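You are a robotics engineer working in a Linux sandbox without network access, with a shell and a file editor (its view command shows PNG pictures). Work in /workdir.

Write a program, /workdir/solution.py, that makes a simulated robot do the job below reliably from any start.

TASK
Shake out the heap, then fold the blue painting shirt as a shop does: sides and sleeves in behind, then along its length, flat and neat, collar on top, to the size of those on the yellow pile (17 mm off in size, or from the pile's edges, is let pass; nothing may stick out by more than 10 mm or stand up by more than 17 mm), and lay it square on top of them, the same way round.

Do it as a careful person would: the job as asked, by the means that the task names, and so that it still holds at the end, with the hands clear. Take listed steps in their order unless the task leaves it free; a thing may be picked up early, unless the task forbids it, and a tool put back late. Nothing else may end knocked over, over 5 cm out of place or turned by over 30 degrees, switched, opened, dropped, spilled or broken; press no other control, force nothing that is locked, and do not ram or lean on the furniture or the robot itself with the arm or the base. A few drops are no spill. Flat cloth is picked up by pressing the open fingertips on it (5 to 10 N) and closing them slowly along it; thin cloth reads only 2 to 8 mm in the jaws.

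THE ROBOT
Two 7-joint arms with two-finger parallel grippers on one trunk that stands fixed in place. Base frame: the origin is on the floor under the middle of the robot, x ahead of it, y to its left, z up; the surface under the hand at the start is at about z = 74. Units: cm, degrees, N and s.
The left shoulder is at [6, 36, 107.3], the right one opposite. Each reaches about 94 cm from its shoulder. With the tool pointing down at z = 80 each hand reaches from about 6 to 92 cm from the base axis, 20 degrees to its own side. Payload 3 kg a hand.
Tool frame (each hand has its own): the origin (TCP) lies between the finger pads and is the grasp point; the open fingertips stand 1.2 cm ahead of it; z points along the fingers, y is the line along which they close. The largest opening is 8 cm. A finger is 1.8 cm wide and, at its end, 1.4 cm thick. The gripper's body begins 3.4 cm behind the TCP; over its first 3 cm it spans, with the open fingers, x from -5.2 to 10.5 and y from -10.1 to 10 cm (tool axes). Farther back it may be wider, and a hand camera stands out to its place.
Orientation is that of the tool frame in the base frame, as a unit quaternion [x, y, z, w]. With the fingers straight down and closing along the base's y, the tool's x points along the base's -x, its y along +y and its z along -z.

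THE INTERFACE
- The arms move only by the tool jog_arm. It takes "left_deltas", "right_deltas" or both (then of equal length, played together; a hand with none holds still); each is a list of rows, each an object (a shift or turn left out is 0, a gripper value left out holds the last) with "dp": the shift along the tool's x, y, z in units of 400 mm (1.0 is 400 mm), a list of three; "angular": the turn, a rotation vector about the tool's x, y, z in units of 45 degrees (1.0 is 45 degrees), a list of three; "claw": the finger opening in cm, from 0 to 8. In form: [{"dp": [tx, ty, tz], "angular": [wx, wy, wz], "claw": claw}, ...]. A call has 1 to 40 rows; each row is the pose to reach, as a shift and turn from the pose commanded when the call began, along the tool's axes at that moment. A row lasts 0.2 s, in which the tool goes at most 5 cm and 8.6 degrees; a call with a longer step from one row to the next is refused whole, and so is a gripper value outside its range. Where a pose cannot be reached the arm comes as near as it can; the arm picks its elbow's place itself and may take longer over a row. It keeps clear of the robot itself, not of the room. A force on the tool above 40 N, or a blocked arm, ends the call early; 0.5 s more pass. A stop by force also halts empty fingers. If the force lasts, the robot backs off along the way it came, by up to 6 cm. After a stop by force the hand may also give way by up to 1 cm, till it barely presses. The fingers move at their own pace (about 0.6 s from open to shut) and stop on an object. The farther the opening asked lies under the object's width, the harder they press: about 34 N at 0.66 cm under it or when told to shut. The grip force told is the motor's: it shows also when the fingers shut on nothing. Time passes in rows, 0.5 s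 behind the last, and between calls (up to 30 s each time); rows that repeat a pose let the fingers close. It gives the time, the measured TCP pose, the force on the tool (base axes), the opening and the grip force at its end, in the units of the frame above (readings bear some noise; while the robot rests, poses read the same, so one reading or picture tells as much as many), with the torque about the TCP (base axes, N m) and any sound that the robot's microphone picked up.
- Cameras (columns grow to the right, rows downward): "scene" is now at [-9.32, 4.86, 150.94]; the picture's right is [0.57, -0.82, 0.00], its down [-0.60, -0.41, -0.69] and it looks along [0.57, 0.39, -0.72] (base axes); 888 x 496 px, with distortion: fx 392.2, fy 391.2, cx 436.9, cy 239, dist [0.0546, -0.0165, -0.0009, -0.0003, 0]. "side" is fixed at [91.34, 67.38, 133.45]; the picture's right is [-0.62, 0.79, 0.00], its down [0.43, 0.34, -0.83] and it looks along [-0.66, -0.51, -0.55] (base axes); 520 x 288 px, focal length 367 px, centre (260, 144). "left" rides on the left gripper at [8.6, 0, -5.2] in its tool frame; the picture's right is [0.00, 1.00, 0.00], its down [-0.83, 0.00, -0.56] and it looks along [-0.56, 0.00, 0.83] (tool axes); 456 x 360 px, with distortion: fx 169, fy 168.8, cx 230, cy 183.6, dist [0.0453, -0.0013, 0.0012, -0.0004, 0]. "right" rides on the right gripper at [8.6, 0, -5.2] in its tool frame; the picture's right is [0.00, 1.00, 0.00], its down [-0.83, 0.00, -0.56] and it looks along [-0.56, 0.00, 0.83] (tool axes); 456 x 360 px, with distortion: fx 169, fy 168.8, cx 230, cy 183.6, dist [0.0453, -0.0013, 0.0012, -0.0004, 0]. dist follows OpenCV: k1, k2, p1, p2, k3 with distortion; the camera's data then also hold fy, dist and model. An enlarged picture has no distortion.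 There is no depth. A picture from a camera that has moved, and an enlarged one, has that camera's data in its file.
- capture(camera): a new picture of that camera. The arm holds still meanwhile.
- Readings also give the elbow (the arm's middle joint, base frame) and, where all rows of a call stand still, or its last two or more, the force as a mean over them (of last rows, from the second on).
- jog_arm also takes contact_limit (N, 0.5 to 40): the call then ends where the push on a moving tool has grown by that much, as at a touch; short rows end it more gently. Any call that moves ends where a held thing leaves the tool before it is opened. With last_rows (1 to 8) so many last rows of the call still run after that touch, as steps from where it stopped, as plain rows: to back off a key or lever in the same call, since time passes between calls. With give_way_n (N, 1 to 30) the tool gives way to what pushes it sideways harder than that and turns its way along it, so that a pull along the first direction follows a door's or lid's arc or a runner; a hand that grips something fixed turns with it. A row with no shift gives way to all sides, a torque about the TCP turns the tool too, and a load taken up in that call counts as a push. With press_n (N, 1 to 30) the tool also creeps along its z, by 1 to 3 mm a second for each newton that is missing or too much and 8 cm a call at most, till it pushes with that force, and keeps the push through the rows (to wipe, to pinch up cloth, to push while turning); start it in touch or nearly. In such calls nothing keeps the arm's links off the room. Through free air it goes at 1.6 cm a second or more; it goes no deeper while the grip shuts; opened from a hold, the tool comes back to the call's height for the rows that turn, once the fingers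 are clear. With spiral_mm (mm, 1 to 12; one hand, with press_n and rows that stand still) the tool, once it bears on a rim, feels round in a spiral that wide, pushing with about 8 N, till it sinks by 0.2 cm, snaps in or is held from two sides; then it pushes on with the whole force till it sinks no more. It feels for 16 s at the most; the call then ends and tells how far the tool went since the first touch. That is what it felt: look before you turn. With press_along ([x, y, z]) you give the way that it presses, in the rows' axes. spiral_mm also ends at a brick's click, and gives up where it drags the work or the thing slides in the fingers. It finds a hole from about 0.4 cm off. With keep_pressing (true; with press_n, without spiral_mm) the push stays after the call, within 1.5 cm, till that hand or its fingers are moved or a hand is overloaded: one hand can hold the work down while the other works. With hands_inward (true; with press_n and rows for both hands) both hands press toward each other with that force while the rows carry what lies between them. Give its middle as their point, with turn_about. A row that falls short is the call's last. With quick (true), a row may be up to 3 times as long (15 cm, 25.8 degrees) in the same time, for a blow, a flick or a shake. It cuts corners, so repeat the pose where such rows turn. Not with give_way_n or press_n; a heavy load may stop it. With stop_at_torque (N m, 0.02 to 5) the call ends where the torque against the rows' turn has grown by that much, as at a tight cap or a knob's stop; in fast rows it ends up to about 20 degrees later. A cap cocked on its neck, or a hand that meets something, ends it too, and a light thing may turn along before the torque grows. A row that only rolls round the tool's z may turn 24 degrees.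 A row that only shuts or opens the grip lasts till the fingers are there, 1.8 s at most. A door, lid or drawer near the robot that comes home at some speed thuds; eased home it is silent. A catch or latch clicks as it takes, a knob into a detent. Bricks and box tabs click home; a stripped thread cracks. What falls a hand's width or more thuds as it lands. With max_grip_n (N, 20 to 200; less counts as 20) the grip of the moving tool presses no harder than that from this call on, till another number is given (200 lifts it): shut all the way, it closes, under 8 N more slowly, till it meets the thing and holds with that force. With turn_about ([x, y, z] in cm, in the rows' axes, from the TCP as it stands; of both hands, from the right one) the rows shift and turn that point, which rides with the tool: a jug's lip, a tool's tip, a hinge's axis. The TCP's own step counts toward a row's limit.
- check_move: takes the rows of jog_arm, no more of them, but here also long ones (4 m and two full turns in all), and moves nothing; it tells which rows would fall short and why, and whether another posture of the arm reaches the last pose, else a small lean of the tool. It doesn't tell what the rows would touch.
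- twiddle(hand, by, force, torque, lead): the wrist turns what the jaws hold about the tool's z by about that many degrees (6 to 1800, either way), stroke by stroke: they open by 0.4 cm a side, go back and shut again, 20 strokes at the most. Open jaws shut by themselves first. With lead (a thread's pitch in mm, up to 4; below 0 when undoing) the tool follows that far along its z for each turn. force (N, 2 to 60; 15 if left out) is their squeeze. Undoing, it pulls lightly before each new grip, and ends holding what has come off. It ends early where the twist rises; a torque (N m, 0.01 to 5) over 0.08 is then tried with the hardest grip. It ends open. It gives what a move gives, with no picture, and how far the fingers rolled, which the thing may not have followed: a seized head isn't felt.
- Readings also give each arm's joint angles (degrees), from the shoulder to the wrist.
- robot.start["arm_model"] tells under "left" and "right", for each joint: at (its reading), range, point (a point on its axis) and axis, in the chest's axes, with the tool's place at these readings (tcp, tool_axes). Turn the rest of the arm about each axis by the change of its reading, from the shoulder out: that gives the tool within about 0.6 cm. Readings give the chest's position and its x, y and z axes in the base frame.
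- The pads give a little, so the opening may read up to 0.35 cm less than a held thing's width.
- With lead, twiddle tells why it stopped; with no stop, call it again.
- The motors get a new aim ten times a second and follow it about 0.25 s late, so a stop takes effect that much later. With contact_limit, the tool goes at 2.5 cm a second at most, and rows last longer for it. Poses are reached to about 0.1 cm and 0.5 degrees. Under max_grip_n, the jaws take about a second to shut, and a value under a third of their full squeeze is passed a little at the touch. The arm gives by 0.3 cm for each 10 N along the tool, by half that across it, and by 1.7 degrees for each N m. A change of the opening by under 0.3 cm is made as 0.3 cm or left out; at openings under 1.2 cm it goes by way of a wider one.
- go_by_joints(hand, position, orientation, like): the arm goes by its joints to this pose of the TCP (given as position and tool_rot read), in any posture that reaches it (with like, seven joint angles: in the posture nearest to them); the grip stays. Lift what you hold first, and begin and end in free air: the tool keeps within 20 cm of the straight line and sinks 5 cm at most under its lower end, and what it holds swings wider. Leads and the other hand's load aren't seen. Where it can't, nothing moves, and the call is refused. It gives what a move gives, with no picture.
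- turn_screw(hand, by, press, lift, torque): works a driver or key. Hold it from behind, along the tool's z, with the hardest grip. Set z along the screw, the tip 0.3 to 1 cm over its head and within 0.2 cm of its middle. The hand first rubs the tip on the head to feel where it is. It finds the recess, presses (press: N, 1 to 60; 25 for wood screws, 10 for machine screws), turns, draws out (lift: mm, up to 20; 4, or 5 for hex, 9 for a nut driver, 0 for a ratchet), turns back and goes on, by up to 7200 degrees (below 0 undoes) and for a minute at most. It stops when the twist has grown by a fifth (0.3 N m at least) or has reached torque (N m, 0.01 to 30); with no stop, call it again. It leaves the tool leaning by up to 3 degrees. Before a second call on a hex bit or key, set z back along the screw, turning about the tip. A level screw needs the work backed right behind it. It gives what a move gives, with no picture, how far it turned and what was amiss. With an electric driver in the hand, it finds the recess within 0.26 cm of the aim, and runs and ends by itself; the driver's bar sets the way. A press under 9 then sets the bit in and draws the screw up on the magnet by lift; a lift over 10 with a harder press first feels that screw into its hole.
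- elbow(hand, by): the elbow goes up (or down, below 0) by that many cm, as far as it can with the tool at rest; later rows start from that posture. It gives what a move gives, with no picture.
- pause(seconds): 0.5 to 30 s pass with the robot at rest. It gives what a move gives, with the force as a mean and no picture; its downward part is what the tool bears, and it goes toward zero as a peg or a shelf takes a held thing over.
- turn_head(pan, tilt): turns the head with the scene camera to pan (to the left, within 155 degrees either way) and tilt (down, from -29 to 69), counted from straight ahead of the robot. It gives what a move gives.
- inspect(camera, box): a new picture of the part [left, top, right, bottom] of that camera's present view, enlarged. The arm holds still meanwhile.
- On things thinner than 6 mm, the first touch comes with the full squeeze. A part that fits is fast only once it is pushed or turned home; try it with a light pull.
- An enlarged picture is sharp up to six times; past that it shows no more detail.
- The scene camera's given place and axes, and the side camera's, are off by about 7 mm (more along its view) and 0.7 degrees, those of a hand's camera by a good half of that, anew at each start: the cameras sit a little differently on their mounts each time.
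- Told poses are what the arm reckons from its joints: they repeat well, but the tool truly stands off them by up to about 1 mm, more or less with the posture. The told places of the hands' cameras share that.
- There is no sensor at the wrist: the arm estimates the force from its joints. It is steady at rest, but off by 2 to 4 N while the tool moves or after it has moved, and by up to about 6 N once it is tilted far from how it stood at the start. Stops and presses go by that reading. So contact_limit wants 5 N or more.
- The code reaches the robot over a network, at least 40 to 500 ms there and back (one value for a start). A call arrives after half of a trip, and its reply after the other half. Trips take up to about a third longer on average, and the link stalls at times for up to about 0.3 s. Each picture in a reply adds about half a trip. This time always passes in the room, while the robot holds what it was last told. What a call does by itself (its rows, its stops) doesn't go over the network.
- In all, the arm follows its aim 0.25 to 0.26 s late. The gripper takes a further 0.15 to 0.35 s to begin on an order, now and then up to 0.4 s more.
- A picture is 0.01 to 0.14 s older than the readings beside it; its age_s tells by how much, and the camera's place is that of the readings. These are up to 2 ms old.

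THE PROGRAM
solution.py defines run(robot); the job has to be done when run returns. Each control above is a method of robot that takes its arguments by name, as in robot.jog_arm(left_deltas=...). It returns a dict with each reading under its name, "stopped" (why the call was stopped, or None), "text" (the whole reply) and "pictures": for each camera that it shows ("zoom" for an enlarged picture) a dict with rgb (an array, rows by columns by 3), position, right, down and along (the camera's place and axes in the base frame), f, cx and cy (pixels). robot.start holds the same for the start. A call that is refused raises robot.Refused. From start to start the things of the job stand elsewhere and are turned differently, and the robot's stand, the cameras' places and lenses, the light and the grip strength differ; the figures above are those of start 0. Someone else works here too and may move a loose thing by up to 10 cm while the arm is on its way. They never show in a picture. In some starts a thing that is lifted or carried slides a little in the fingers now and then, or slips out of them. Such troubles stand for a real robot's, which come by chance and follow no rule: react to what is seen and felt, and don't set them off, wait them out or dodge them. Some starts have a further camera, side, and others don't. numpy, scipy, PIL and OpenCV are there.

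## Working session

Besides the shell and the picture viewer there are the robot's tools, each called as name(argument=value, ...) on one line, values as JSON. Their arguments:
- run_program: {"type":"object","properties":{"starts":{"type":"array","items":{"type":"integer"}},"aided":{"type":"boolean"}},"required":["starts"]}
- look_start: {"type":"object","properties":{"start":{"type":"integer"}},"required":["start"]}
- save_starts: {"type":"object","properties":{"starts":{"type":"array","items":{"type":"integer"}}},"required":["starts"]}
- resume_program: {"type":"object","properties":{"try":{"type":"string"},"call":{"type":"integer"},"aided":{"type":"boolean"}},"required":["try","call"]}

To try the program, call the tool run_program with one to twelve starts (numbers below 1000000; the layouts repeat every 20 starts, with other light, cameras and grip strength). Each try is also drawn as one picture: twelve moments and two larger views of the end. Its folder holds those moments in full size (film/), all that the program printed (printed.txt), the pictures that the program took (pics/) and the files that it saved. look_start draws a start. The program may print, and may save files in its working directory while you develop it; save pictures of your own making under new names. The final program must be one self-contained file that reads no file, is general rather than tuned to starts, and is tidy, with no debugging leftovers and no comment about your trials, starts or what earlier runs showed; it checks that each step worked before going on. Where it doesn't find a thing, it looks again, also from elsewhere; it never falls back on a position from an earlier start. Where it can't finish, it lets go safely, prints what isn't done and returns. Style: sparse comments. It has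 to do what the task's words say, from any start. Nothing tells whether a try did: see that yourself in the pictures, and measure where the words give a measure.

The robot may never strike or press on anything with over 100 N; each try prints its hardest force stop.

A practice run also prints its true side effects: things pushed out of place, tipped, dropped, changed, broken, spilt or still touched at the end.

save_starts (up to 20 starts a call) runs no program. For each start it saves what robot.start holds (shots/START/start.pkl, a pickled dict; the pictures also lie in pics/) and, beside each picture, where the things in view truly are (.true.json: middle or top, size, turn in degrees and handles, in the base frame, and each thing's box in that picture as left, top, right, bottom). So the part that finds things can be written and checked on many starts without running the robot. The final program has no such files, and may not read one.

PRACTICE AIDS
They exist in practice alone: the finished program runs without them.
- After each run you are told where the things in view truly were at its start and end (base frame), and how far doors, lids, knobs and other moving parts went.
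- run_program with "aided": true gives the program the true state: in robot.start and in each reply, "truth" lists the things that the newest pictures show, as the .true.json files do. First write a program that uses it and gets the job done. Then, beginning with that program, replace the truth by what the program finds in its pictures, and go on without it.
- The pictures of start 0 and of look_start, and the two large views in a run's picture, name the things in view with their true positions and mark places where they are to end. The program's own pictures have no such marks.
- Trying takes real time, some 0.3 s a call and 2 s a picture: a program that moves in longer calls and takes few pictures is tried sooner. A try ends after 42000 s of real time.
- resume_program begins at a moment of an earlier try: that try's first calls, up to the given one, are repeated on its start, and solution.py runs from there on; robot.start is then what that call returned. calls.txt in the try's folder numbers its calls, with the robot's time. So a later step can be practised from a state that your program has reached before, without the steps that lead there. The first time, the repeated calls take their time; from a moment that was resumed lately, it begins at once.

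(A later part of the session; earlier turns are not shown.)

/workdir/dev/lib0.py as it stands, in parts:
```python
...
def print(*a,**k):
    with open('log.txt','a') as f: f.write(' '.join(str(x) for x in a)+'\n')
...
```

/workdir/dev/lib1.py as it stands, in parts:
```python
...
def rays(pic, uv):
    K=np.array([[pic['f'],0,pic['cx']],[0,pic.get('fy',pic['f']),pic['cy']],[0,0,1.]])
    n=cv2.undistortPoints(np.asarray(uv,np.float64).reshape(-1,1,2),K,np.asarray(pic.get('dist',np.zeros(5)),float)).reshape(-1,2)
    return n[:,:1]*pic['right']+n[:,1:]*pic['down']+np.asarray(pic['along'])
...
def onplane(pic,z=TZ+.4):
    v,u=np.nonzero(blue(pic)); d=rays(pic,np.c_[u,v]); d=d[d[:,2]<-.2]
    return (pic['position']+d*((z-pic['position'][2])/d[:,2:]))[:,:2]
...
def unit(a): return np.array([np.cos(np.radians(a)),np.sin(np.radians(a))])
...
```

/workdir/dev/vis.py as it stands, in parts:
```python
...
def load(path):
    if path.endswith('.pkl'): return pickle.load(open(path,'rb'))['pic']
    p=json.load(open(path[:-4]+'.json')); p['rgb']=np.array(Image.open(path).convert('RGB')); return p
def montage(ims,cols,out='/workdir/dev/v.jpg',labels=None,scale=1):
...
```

View /workdir/dev/v.jpg

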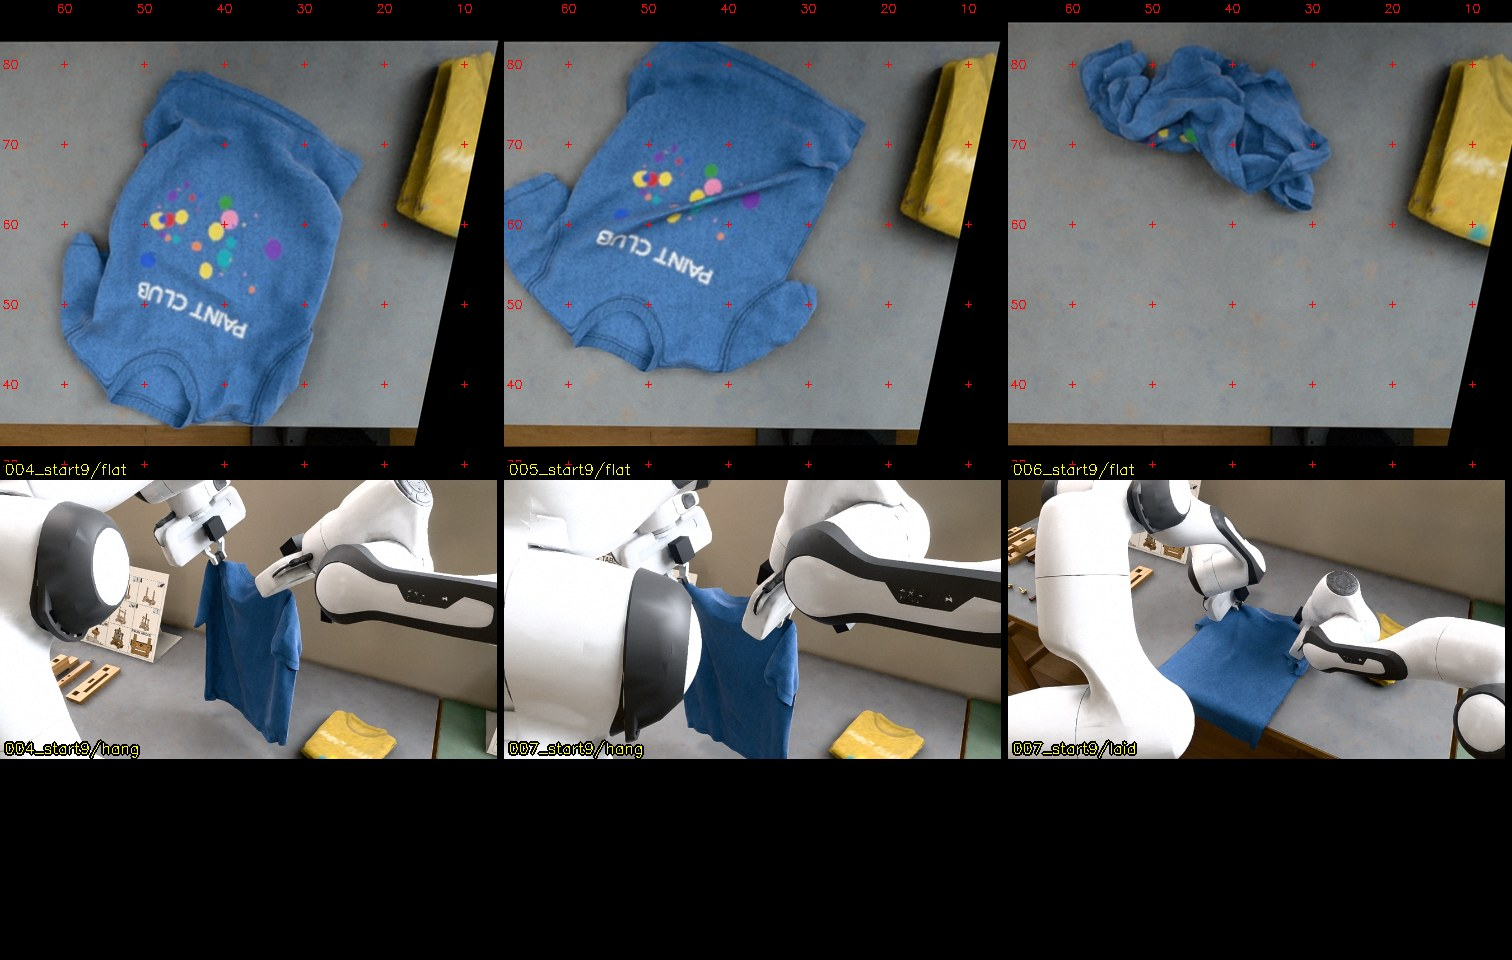

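```bash
cd /workdir/dev; grep -h 'shut' ../runs/00[56]*/log.txt | cut -c1-140; python -c "
from vis import *
exec(open('lib0.py').read()); exec(open('lib1.py').read()); del print
d='../runs/014_start9/'
p=load(d+'M.pkl'); print(p['position'])
u=unit(-16); v=unit(74); c=np.array([69.1,7])
for z in (79,80):
  Q=onplane(p,z)-c; s=Q@u; t=Q@v
  print('z',z,'s',s.min().round(1),s.max().round(1))
  print([ (a,t[abs(s-a)<.3].min().round(1),t[abs(s-a)<.3].max().round(1)) for a in range(-10,9,3)])
  print([ (a,s[abs(t-a)<.3].min().round(1),s[abs(t-a)<.3].max().round(1)) for a in (-9,-7,-5,0,5,7,9)])
" | sed 's/np.float64//g'; python -c "
from vis import *
d='../runs/014_start9/'
ims=[cv2.resize(load(d+'M_ol.pkl')['rgb'][50:250,150:350],None,fx=3.3,fy=3.3,interpolation=2),cv2.resize(load(d+'M_or.pkl')['rgb'][40:240,120:320],None,fx=3.3,fy=3.3,interpolation=2)]
montage(ims,2)"
```

```text
[tB shut] t=106.9 real=79 stop=None l:[73.6 44.8 75.6] F[0.4, 1.4, 6.4] w0.43 r:[ 35.1 -10.  108. ] F[-0.1, -0.1, 0.0] w8.0
[tA shut] t=115.4 real=160 stop=None l:[66.9 26.  75.6] F[-1.7, 1.2, 6.0] w0.42 r:[ 35.1 -10.  108. ] F[-0.9, -0.6, 1.1] w8.0
[tS shut] t=127.3 real=297 stop=None l:[56.2 58.  75.5] F[1.0, 1.7, 7.5] w0.38 r:[ 35.1 -10.1 108. ] F[-1.0, -0.1, 0.2] w8.0
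[sl shut] t=141.9 real=440 stop=None l:[62.7 65.1 75.5] F[-1.5, 2.4, 6.8] w0.46 r:[ 35.1 -10.  108. ] F[-0.2, -0.1, -0.8] w8.0
[hB shut] t=155.5 real=687 stop=None l:[78.4 48.2 75.6] F[0.1, 0.1, 7.0] w0.65 r:[ 35.1 -10.  108. ] F[-0.2, -0.3, 1.4] w8.0
[hA shut] t=164.2 real=798 stop=None l:[71.4 24.7 75.6] F[-0.4, 1.3, 5.5] w0.27 r:[ 35.1 -10.  108. ] F[0.2, -0.8, 0.1] w8.0
[pinch shut] t=178.3 real=878 stop=None l:[50.6 58.8 80.5] F[-1.9, -0.3, 1.6] w0.0 r:[42.4 43.2 86.3] F[-1.4, -1.0, 1.1] w0.0
[pinch shut] t=112.5 real=225 stop=None l:[77.4 44.5 75.7] F[-1.5, 1.3, 7.8] w0.32 r:[66.4 24.2 75.8] F[-0.5, 1.3, 6.0] w0.27
[ 62.88   9.94 107.78]
z 79 s -12.0 10.7
[(-10, (-11.2), (10.6)), (-7, (-10.8), (10.9)), (-4, (-10.2), (11.0)), (-1, (-11.1), (11.5)), (2, (-12.0), (12.0)), (5, (-10.6), (11.9)), (8, (-10.4), (10.3))]
[(-9, (-12.0), (8.6)), (-7, (-12.0), (9.2)), (-5, (-11.8), (10.7)), (0, (-11.5), (9.8)), (5, (-11.5), (10.6)), (7, (-11.5), (9.4)), (9, (-11.3), (8.3))]
z 80 s -11.9 10.0
[(-10, (-10.8), (10.2)), (-7, (-10.4), (10.6)), (-4, (-9.9), (10.7)), (-1, (-10.7), (11.2)), (2, (-11.6), (11.6)), (5, (-10.2), (11.4)), (8, (-9.4), (8.6))]
[(-9, (-11.9), (7.9)), (-7, (-11.8), (8.6)), (-5, (-11.6), (9.8)), (0, (-11.3), (9.2)), (5, (-11.3), (10.0)), (7, (-11.3), (8.7)), (9, (-11.2), (7.7))]
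```

View /workdir/dev/v.jpg

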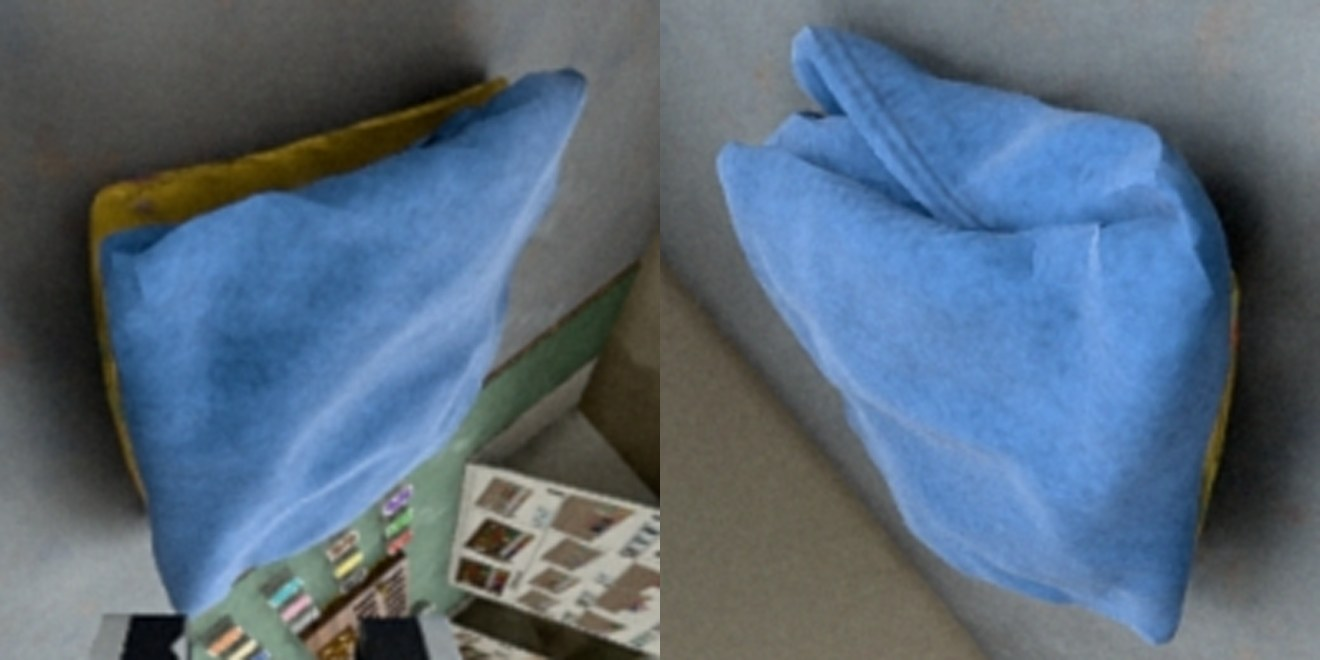

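View /workdir/runs/014_start9/film.png

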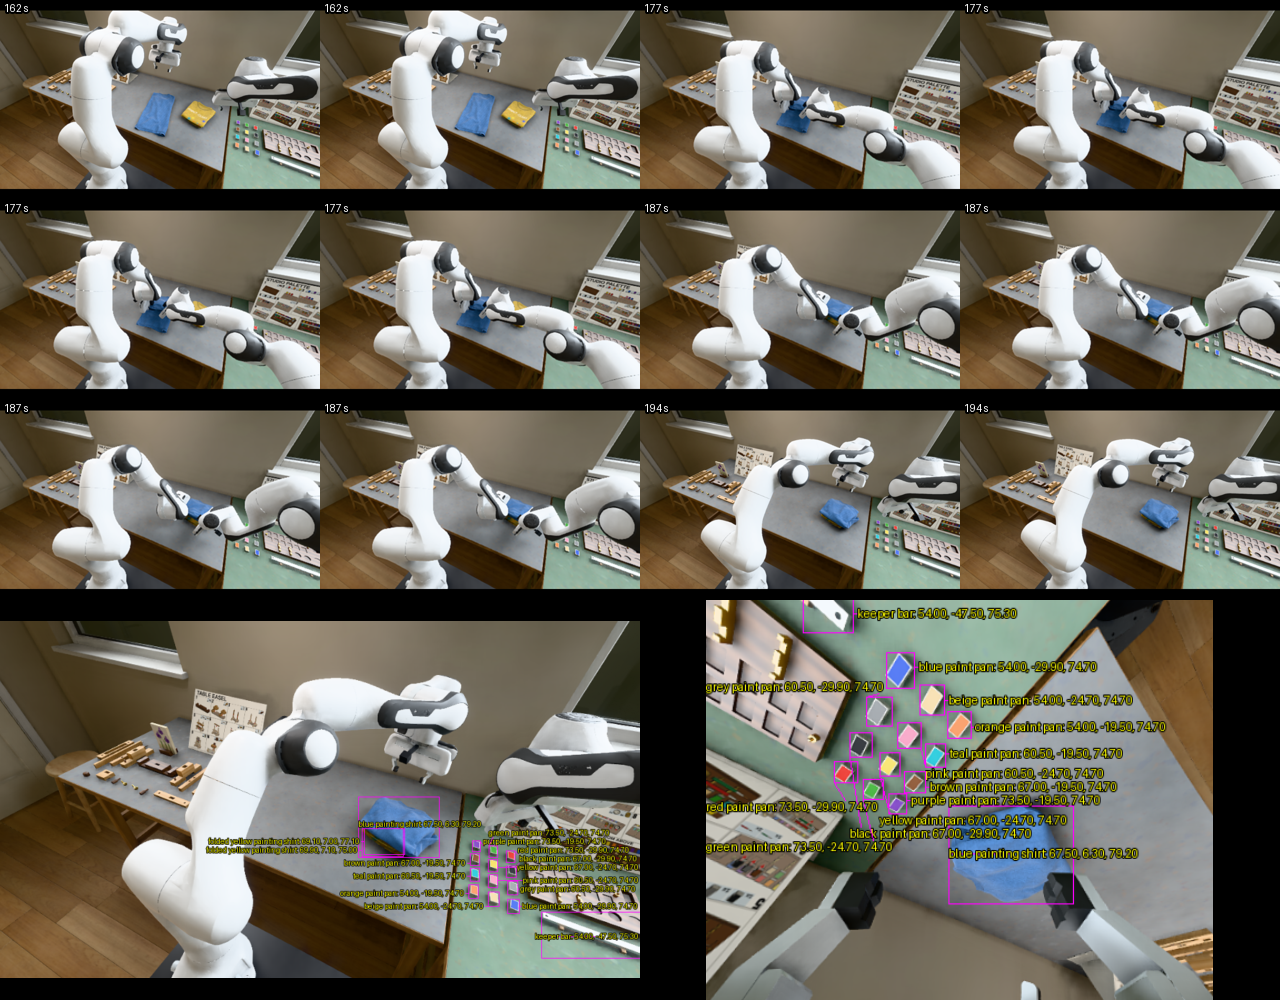

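```bash
cd /workdir; ls; ls dev; cat dev/lib0.py dev/lib1.py
```

```text
dev
pics
runs
shots
solution.py
start0
chain.py
e1.py
e2.py
kin.py
lib0.py
lib1.py
lib2.py
lib3.py
m_left.jpg
m_right.jpg
m_scene.jpg
mock.py
piles.py
r1.py
r2.py
r3.py
r4.py
r5.py
r6.py
r7.py
r8.py
t.py
v.jpg
vis.py
import time, pickle, os
import numpy as np
import cv2
from scipy.spatial.transform import Rotation as Rot, Slerp

_log=[]
def print(*a,**k):
    with open('log.txt','a') as f: f.write(' '.join(str(x) for x in a)+'\n')
DOWN = Rot.from_quat([0, 1, 0, 0])
def ori(yaw=0., tilt=0., tilt_dir=0.):
    """fingers down, turned by yaw about the vertical, then leaned by tilt so that they point toward tilt_dir"""
    a = np.radians(tilt_dir)
    axis = np.array([np.sin(a), -np.cos(a), 0])
    return Rot.from_rotvec(axis*np.radians(tilt)) * Rot.from_euler('z', yaw, degrees=True) * DOWN

class Bot:
    def __init__(s, robot):
        s.r = robot; s.st = robot.start; s.n = 0; s.t0 = time.time()
    def pos(s, h): return np.array(s.st[h+'_position'], float)
    def rot(s, h): return Rot.from_quat(s.st[h+'_tool_rot'])
    def note(s, res, tag):
        if 'left_position' in res: s.st = res
        print(f"[{tag}] t={res.get('time_s')} real={time.time()-s.t0:.0f} stop={res.get('stopped')}", *[f"{h[0]}:{np.round(s.pos(h),1)} F{s.st[h+'_contact_force']} w{s.st[h+'_grip_width']}" for h in ('left','right')], flush=True)
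        for l in res.get('text','').split('\n'):
            if any(w in l for w in ('short','reach','clear','slip','left the')): print('    !',l[:200])
        return res
    def rows(s, h, poses):
        p0, r0 = s.pos(h), s.rot(h)
        out = []
        for p, r, c in poses:
            row = {'dp': (r0.inv().apply(np.array(p)-p0)/40).tolist(), 'angular': ((r0.inv()*r).as_rotvec()/np.radians(45)).tolist()}
            if c is not None: row['claw'] = float(c)
            out.append(row)
        return out
    def play(s, paths, tag='play', **kw):
        n = max(len(v) for v in paths.values())
        paths = {h: v+[v[-1]]*(n-len(v)) for h, v in paths.items()}
        for i in range(0, n, 40):
            if len(paths)>1 and 'press_n' not in kw:
                t=s.r.check_move(**{h+'_deltas': s.rows(h, v[i:i+40]) for h, v in paths.items()})['text']
                if 'short' in t: print('CHECK',tag,t); raise SystemError(t)
            res = s.note(s.r.jog_arm(**{h+'_deltas': s.rows(h, v[i:i+40]) for h, v in paths.items()}, **kw), tag)
            if res['stopped']: break
        return res
    def line(s, h, way, step=4.5, turn=8., n=None):
        p0, r0 = s.pos(h), s.rot(h)
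        out = []
        for w in way:
            p, r, c = (list(w)+[None, None])[:3]
            p = p0 if p is None else np.array(p, float); r = r0 if r is None else r
            k = n or max(1, int(np.ceil(max(np.linalg.norm(p-p0)/step, np.degrees((r0.inv()*r).magnitude())/turn))))
            sl = Slerp([0, 1], Rot.concatenate([r0, r]))
            out += [(p0+(p-p0)*t, sl(t), c) for t in np.arange(1, k+1)/k]
            p0, r0 = p, r
        return out
    def go(s, left=None, right=None, step=4.5, tag='go', **kw):
        return s.play({h: s.line(h, w, step) for h, w in (('left', left), ('right', right)) if w}, tag, **kw)
    def snap(s, cam, tag, box=None):
        res = s.r.capture(camera=cam) if box is None else s.r.inspect(camera=cam, box=box)
        pic = res['pictures'][cam if box is None else 'zoom']
        pickle.dump(dict(pic=pic, truth=res.get('truth'), st={k: v for k, v in s.st.items() if k not in ('pictures','arm_model')}), open(f'{tag}.pkl', 'wb'))
        for t in res.get('truth') or []:
            if isinstance(t, dict) and 'blue painting' in t['name']: print('   truth',tag,t['own_corners'],t['neck'],t['top_z'],t['lies_open']); s.truth=t
        return pic
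from scipy import ndimage as ndi
TZ = 74.0
def project(pic, P):
    d = np.asarray(P,float)-np.asarray(pic['position'])
    z = d@np.asarray(pic['along']); zz=np.maximum(z,1e-3)
    x = d@np.asarray(pic['right'])/zz; y = d@np.asarray(pic['down'])/zz
    if 'dist' in pic:
        k1,k2,p1,p2,k3 = pic['dist']; r2=np.minimum(x*x+y*y,4)
        g=1+k1*r2+k2*r2**2+k3*r2**3
        x,y = x*g+2*p1*x*y+p2*(r2+2*x*x), y*g+p1*(r2+2*y*y)+2*p2*x*y
    u=pic['f']*x+pic['cx']; v=pic.get('fy',pic['f'])*y+pic['cy']
    return np.stack([np.where(z>0,u,-9),np.where(z>0,v,-9)],-1)
def rays(pic, uv):
    K=np.array([[pic['f'],0,pic['cx']],[0,pic.get('fy',pic['f']),pic['cy']],[0,0,1.]])
    n=cv2.undistortPoints(np.asarray(uv,np.float64).reshape(-1,1,2),K,np.asarray(pic.get('dist',np.zeros(5)),float)).reshape(-1,2)
    return n[:,:1]*pic['right']+n[:,1:]*pic['down']+np.asarray(pic['along'])
def blue(pic):
    im=cv2.GaussianBlur(pic['rgb'],(0,0),.7).astype(np.float32)+8
    m=(np.log(im[...,2]/im[...,0])>.45)&(im[...,2]>40)&(im[...,2]>im[...,1]*1.08)
    lab,n=ndi.label(ndi.binary_opening(m))
    if not n: return m
    return ndi.binary_fill_holes(lab==1+np.argmax(np.bincount(lab.ravel())[1:]))
def onplane(pic,z=TZ+.4):
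    v,u=np.nonzero(blue(pic)); d=rays(pic,np.c_[u,v]); d=d[d[:,2]<-.2]
    return (pic['position']+d*((z-pic['position'][2])/d[:,2:]))[:,:2]
def hang_z(pic,xy):
    v,u=np.nonzero(blue(pic)); d=rays(pic,np.c_[u,v]); o=np.asarray(pic['position'])
    t=((np.asarray(xy)-o[:2])@d[:,:2].T)/(d[:,:2]**2).sum(1)
    return np.percentile(o[2]+t*d[:,2],.1)
def tip_of(P,dirn):
    tip=P[np.argsort(P@dirn)[-3:]].mean(0)
    near=P[np.linalg.norm(P-tip,axis=1)<5]; u=near.mean(0)-tip
    return tip,u/np.linalg.norm(u)
def unit(a): return np.array([np.cos(np.radians(a)),np.sin(np.radians(a))])
def ang(u): return np.degrees(np.arctan2(u[1],u[0]))
def wrap(a,c,m=180): return (a-c+m/2)%m-m/2+c
def pinch(b,h,xy,r,w=8,force=7,tag='pinch',ztop=TZ):
    zdir=r.apply([0,0,1]); p=np.r_[xy,ztop+1.2]
    b.go(**{h:[(p+[0,0,7],r,w),(p+[0,0,.9],r,w)]},tag=tag+' down')
    here=(b.pos(h),b.rot(h))
    b.play({h:[(*here,None)]*4},tag+' press',press_n=force)
    here=(b.pos(h),b.rot(h))
    b.play({h:[(*here,0)]},tag+' shut',press_n=force)
def shake(b,hands,vec,n=3,half=1):
    paths={}
    for h in hands:
        p,r=b.pos(h),b.rot(h)
        paths[h]=([(p+vec,r,None)]*half+[(p,r,None)]*half)*n+[(p,r,None)]*2
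    b.play(paths,'shake',quick=True)
STARTS={0:46.2,1:38.43,2:39.9,3:34.91,4:37.68,5:31.67,6:32.95,7:35.01,8:34.06,9:34.41,10:37.96,11:32.43,12:38.38,13:37.32,14:34.57,15:43.36,16:44.54,17:37.64,18:34.32,19:37.22}
def start_id(robot): return min(STARTS,key=lambda k:abs(STARTS[k]-robot.start['left_position'][0]))
```

```bash
cd /workdir; cat dev/lib2.py dev/lib3.py dev/r4.py dev/r5.py dev/r6.py dev/r7.py
```

```text
def rot2(v,a):
    a=np.radians(a); return np.array([v[0]*np.cos(a)-v[1]*np.sin(a),v[0]*np.sin(a)+v[1]*np.cos(a)])
def tipdrop(r,w=0):
    m=r.as_matrix()[2]; return -m[2]*1.2+abs(m[0])*.9+abs(m[1])*(w/2+1.4)
def pinch2(b,grips,w=5,force=7,ztop=TZ+.35,tag='pinch',over=8,gap=.6):
    way={}
    for h,(xy,r) in grips.items():
        p=np.r_[xy-r.apply([0,0,.9])[:2],ztop+tipdrop(r,w)]
        way[h]=[(p+[0,0,over],r,w),(p+[0,0,gap],r,w)]
    b.go(**way,tag=tag+' down')
    along=r.inv().apply([0,0,-1]).tolist()
    b.play({h:[(b.pos(h),b.rot(h),None)]*4+[(b.pos(h),b.rot(h),0)] for h in grips},tag+' shut',press_n=force,press_along=along)
def look(b,xy,tag,yaw=0,h=44,box=(90,10,370,231)):
    r=ori(yaw,19,180+yaw)
    p=np.r_[xy,TZ+h]-r.apply([8.6,0,-5.2])
    q=b.pos('left')
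    b.go(left=[(np.r_[q[:2],max(q[2],84)],None,None),(p,r,8)],tag='look')
    return b.snap('left',tag,list(box))
def tug(b,src,dst,yaw,tag,w=4,height=2):
    r=ori(yaw); pinch2(b,{'left':(src,r)},w,tag=tag,over=6)
    p0=b.pos('left'); d=np.r_[dst-src,0]; n=max(3,int(np.linalg.norm(d)/2))
    path=[(p0+d*t+[0,0,height*np.sin(np.pi*t)+.4*t],r,None) for t in np.arange(1,n+1)/n]
    p=path[-1][0]
    b.play({'left':path+[(p,r,w),(p+[0,0,3],r,None),(p+[0,0,7],r,None)]},tag+' pull')
def fold(b,src,dst,yaw,height,tag,w=5,endtilt=0,low=.6,opn=5,sweep=3):
    r=ori(yaw); pinch2(b,{'left':(src,r)},w,tag=tag,over=6)
    b.snap('left',tag+'_g')
    p0=b.pos('left'); d=np.r_[dst-src,0]; n=max(7,int(np.linalg.norm(d)/2))
    path=[]
    for t in np.arange(1,n+1)/n:
        rr=ori(yaw,endtilt*t,ang(-d))
        path.append((p0+d*(1-np.cos(np.pi*t))/2+[0,0,height*np.sin(np.pi*t)+low*t+(tipdrop(rr,1)-1.2)],rr,None))
    b.play({'left':path},tag+' arc')
    b.snap('left',tag+'_h')
    p,rr=b.pos('left'),b.rot('left'); p=p+[0,0,tipdrop(rr,opn)-tipdrop(rr,1)]; s=d/np.linalg.norm(d)*sweep
    b.play({'left':[(p,rr,opn),(p+s/2,rr,None),(p+s,rr,None),(p+s+[0,0,3],rr,None),(p+s+[0,0,7],rr,None)]},tag+' open')
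    b.snap('left',tag+'_o')
def probe(b,tag,**poses):
    try:
        res=b.r.check_move(**{h+'_deltas':b.rows(h,[(p,r,None) for p,r in v]) for h,v in poses.items()})
        print('PROBE',tag,'|',res['text'][:700].replace('\n',' / '))
    except Exception as e: print('PROBE',tag,'ERR',e)
def lean(r,tilt,toward): return Rot.from_rotvec(np.r_[unit(toward-90),0]*np.radians(tilt))*r
def lin(a,b,n): return [np.array(a,float)+(np.array(b,float)-a)*t for t in np.arange(1,n+1)/n]
def P(*a): return np.array(a,float)
def pair(b,keys,tag,step=4.,**kw):
    """keys: list of {hand:(p,r)}; both hands move in step"""
    paths={h:[] for h in keys[0]}; cur={h:(b.pos(h),b.rot(h)) for h in paths}
    for k in keys:
        n=int(np.ceil(max(max(np.linalg.norm(k[h][0]-cur[h][0])/k.get('step',step),np.degrees((cur[h][1].inv()*k[h][1]).magnitude())/8) for h in paths))) or 1
        for h in paths:
            sl=Slerp([0,1],Rot.concatenate([cur[h][1],k[h][1]]))
            paths[h]+=[(cur[h][0]+(k[h][0]-cur[h][0])*t,sl(t),None) for t in np.arange(1,n+1)/n]; cur[h]=k[h]
    return b.play(paths,tag,**kw)
def release(b,hands,sweep,w=4,up=8,tag='open'):
    paths={}
    for h in hands:
        p,r=b.pos(h),b.rot(h); p=p+[0,0,tipdrop(r,w)-tipdrop(r,.5)]; s=np.r_[sweep,0]
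        paths[h]=[(p,r,w),(p+s/2,r,w),(p+s,r,w),(p+s+[0,0,up/2],r,w),(p+s+[0,0,up],r,w)]
    b.play(paths,tag)
def park_right(b): return [(b.pos('right')+[-2,-4,10],None,8),((35,-5,100),ori(20),8)]
def side_fold(b,hem,sh,out,hem2,sh2,height,inward,tag,tr=0,w=3.5):
    psi=ang(sh-hem)
    pinch2(b,{'left':(sh,ori(psi)),'right':(hem,ori(psi,tr,psi))},w=w,over=9,tag=tag)
    b.snap('left',tag+'_gl'); b.snap('right',tag+'_gr')
    if min(b.st['left_grip_width'],b.st['right_grip_width'])<.1: raise SystemError('empty')
    D=np.linalg.norm(sh-hem)+.6; psi2=ang(sh2-hem2); o1=unit(psi+90*out); o2=unit(psi2+90*out)
    def hold(p,psi,z,t=0,tR=tr):
        return dict(right=(np.r_[p,TZ+1.2+z],lean(ori(psi,tR,psi),t,psi-90*out)),left=(np.r_[p+unit(psi)*D,TZ+1.2+z],lean(ori(psi),min(t,20),psi-90*out)))
    mid=(psi+psi2)/2; top=hem2-o2*inward
    pair(b,[hold(hem,psi,3),hold((hem+top)/2,mid,height*.7,20*(out<0)),hold(top,psi2,height,45*(out<0))],tag+' up')
    b.snap('scene',tag+'_up',[200,100,650,380]); b.snap('left',tag+'_ul')
    pair(b,[hold(hem2-o2*6,psi2,4.5,20),dict(hold(hem2,psi2,1.3,20),step=2)],tag+' lay',step=3)
    b.snap('left',tag+'_hl'); b.snap('right',tag+'_hr')
    release(b,('left','right'),o2*2,w)
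    b.snap('left',tag+'_ol'); b.snap('right',tag+'_or')
def ok(b,keys,tag):
    t=b.r.check_move(**{h+'_deltas':b.rows(h,[(k[h][0],k[h][1],None) for k in keys]) for h in ('left','right')})['text']
    print('OK?',tag,t[:300]); return 'short' not in t
def press(b,hands,tag,force=7):
    along=b.rot(hands[0]).inv().apply([0,0,-1]).tolist()
    b.play({h:[(b.pos(h),b.rot(h),None)]*3+[(b.pos(h),b.rot(h),0)] for h in hands},tag+' shut',press_n=force,press_along=along)
def side_keys(hem,sh,out,hem2,sh2,height,inward,tR,tL,w,t0=0):
    psi=ang(sh-hem); D=np.linalg.norm(sh-hem)+.6; psi2=ang(sh2-hem2); o2=unit(psi2+90*out)
    def hold(p,psi,z,tR=0,tL=0,d=D):
        return dict(right=(np.r_[p,TZ+1.2+z],lean(ori(psi,t0,psi),tR,psi+90)),left=(np.r_[p+unit(psi)*d,TZ+1.2+z],lean(ori(psi),tL,psi+90)))
    mid=(psi+psi2)/2; top=hem2-o2*inward
    a=hold(hem,psi,5,d=D-.6); a['left']=(a['left'][0]+[0,0,18],a['left'][1])
    e=-out*20
    return [[a,hold(hem,psi,.9,d=D-.6)],[hold(hem,psi,3),hold((hem+top)/2,mid,height*.7,tR*.6,tL*.6),hold(top,psi2,height,tR,tL)],
            [hold(hem2-o2*6,psi2,4.5,20,e),dict(hold(hem2,psi2,1.3,20 if out<0 else 0,e),step=2)]]
def side_fold(b,hem,sh,out,hem2,sh2,height,inward,tag,variants,w=3.5):
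    for v in variants:
        K=side_keys(hem,sh,out,hem2,sh2,height,inward,*v[:2],w,*v[2:])
        if ok(b,sum(K,[]),str(v)): break
    else: raise SystemError('no way')
    b.go(left=[(None,None,w)],right=[(None,None,w)])
    pair(b,K[0],tag+' down',step=4.8); press(b,('left','right'),tag)
    b.snap('left',tag+'_gl'); b.snap('right',tag+'_gr')
    if not all(.1<b.st[h+'_grip_width']<1.5 for h in ('left','right')): raise SystemError('empty')
    pair(b,K[1],tag+' up')
    b.snap('scene',tag+'_up',[200,100,650,380]); b.snap('left',tag+'_ul')
    pair(b,K[2],tag+' lay',step=3)
    b.snap('left',tag+'_hl'); b.snap('right',tag+'_hr')
    release(b,('left','right'),unit(ang(sh2-hem2)+90*out)*2,w)
    b.snap('left',tag+'_ol'); b.snap('right',tag+'_or')
def side_keys(hem,sh,out,hem2,sh2,height,inward,tR,tL,w,dl=0,t0=0,eR=20,eL=20):
    psi=ang(sh-hem); D=np.linalg.norm(sh-hem)+.6; psi2=ang(sh2-hem2); o2=unit(psi2+90*out)
    r0=ori(psi+dl,t0,psi+dl)
    def hold(p,psi,z,tR=None,tL=0,d=D):
        r=r0 if tR is None else lean(ori(psi+dl,t0*.5,psi+dl),tR,psi+90)
        return dict(right=(np.r_[p-r.apply([0,0,.9])[:2],TZ+tipdrop(r,w if z<1 else .5)+z],r),left=(np.r_[p+unit(psi)*d,TZ+1.2+z],lean(ori(psi),tL,psi+90)))
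    mid=(psi+psi2)/2; top=hem2-o2*inward
    a=hold(hem,psi,5,d=D-.6); a['left']=(a['left'][0]+[0,0,18],a['left'][1])
    e=-out*eL
    return [[a,hold(hem,psi,.95,d=D-.6)],[hold(hem-o2*1,psi,3),hold((hem+top)/2,mid,height*.7,tR*.6,tL*.6),hold(top,psi2,height,tR,tL)],
            [hold(hem2-o2*6,psi2,4.5,eR,e),dict(hold(hem2,psi2,1.3,eR,e),step=2)]]
def joints(b,h,p,r,like):
    return b.note(b.r.go_by_joints(hand=h,position=list(map(float,p)),orientation=r.as_quat().tolist(),like=like),'joints')
def park_right(b): return [(b.pos('right')+[3,-12,2],None,8),((55,-8,100),ori(20),8)]
_note=Bot.note
def note(s,res,tag):
    _note(s,res,tag); print('      q',s.st['left_joint angles'],s.st['right_joint angles']); return res
Bot.note=note
def press(b,hands,tag,force=9,w=4):
    along=b.rot(hands[0]).inv().apply([0,0,-1]).tolist()
    ramp=list(np.arange(w-.5,1.19,-.5))+[0]
    b.play({h:[(b.pos(h),b.rot(h),c) for c in [None]*2+ramp] for h in hands},tag+' shut',press_n=force,press_along=along)
def run(robot):
    b=Bot(robot)
    pl,pr=P(59.8,31.6),P(44.6,14.7); a=ang(pl-pr)
    b.go(left=[((58,42,100),ori(-70))])
    pinch2(b,{'left':(pl,ori(a-180,15,a+180)),'right':(pr,ori(a,15,a))},w=4,over=10)
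    if min(b.st['left_grip_width'],b.st['right_grip_width'])<.1: return
    W=23.2
    def hold(pr,z,a,tr,out=0):
        return dict(right=(np.r_[pr,z],lean(ori(a,tr,a),out,a-90)),left=(np.r_[np.array(pr)+unit(a)*W,z],lean(ori(a-180,10,a+180),out,a-90)))
    pair(b,[hold(pr+[0,6],100,a+12,15),hold((44,26),122,80,20,10)],'lift')
    shake(b,['left','right'],np.array([0,0,-10.]),2,1)
    b.snap('scene','hang',[200,20,650,300])
    pair(b,[hold((29,29),120,85,20,0),hold((29,29),106,85,20,0),hold((52,27.5),84,85,20,12),hold((64,26.5),76.8,85,20,15)],'lay')
    b.snap('scene','laid',[200,120,650,400])
    release(b,('left','right'),P(0,0),4,5)
    b.go(right=park_right(b),left=[(b.pos('left')+[0,0,10],None,8),((58,45,105),ori(-20),8)])
    look(b,(56,42),'flat0')
    n=np.array(b.truth['neck'][:2]); C=np.array(b.truth['own_corners'])[:,:2]
    if b.truth['lies_open']<.6: return
    s=n-[1.5,0]
    tug(b,s,P(79.5,s[1]),-90,'neck',height=1.5)
    look(b,(60,42),'flat')
def run(robot):
    b=Bot(robot)
    b.go(left=[((72,36,98),ori(0))])
    side_fold(b,P(39.5,30.7),P(76.6,28.6),-1,P(41,22.5),P(78,29),24,27,'A',[(45,20),(45,0),(60,0),(60,-20),(70,-30)])
    b.go(right=park_right(b),left=[(b.pos('left')+[0,0,10],None,8)])
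    look(b,(60,40),'A',h=42)
def run(robot):
    b=Bot(robot)
    b.go(left=[((72,46,100),ori(9))])
    joints(b,'right',(42,22,88),ori(20),[55,35,5,105,-5,45,80])
    side_fold(b,P(38.6,41.5),P(74.9,46.9),1,P(38.5,42),P(74.8,47.4),16,15,'B',[(45,0,25,22,20,0),(45,-20,25,22,20,0),(45,-20,35,22,20,0),(45,-20,50,22,20,0)])
    b.go(right=park_right(b),left=[(b.pos('left')+[0,0,15],None,8)])
    look(b,(59,36),'B',h=42)
def run(robot):
    b=Bot(robot); w=7.2
    psi=7.5; c=unit(psi)*63.2+unit(psi+90)*28.2; W=15
    def hold(c,psi,z,tR=22,tL=8,dl=-20,back=0,W=W):
        v=unit(psi+90)*W/2
        rR=lean(ori(psi+90+dl,tR,psi+90+dl),back,psi); rL=lean(ori(psi-90,tL,psi-90),back,psi)
        return {h:(np.r_[c+s*v,z]-r.apply([0,0,.9]),r) for h,s,r in (('right',-1,rR),('left',1,rL))}
    pc,pa=P(69.1,7.0),-16; u=unit(pa); top=78.2
    K1=[hold(c,psi,84),hold(c,psi,75.6)]
    K2=[hold(c,psi,80,W=W+.4),hold(c,psi,103,W=W+.4),hold(pc+u*11,pa,103,15,15,-10,25,W=W+.4)]
    K3=[hold(pc+u*12.5,pa,top+21,15,15,-10,25,W=W+.4),hold(pc-u*3,pa,top+6.5,15,15,-10,25,W=W+.4),dict(hold(pc-u*9,pa,top+2,15,15,-10,35,W=W+.4),step=2)]
    b.go(left=[((58,50,98),ori(-82),w)],right=[((56,15,92),ori(77,15,77),w)])
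    if not ok(b,K1+K2+K3,'mid'): return
    pair(b,K1,'down'); press(b,('left','right'),'mid',10,w)
    b.snap('left','M_gl'); b.snap('right','M_gr')
    if not all(.1<b.st[h+'_grip_width']<1.8 for h in ('left','right')): return
    pair(b,K2,'up'); b.snap('scene','M_up',[300,100,700,380]); b.snap('left','M_ul'); b.snap('right','M_ur')
    pair(b,K3,'lay',step=3); b.snap('left','M_hl'); b.snap('right','M_hr')
    paths={}
    for h in ('left','right'):
        p,r=b.pos(h),b.rot(h); s=np.r_[-u,0]
        paths[h]=[(p+[0,0,.5],r,3),(p+s*1.5+[0,0,1],r,3),(p+s*3+[0,0,2],r,3),(p+s*4+[0,0,5],r,3),(p+s*4+[0,0,9],r,3)]
    b.play(paths,'open')
    b.snap('left','M_ol'); b.snap('right','M_or')
    b.go(right=[(pc_up:=P(55,-18,102),ori(40),8)],left=[((55,25,102),ori(-60),8)])
    b.snap('scene','M_s',[450,160,650,300])
    look(b,P(63,10),'M',yaw=-16,h=34,box=(110,80,350,260))
```

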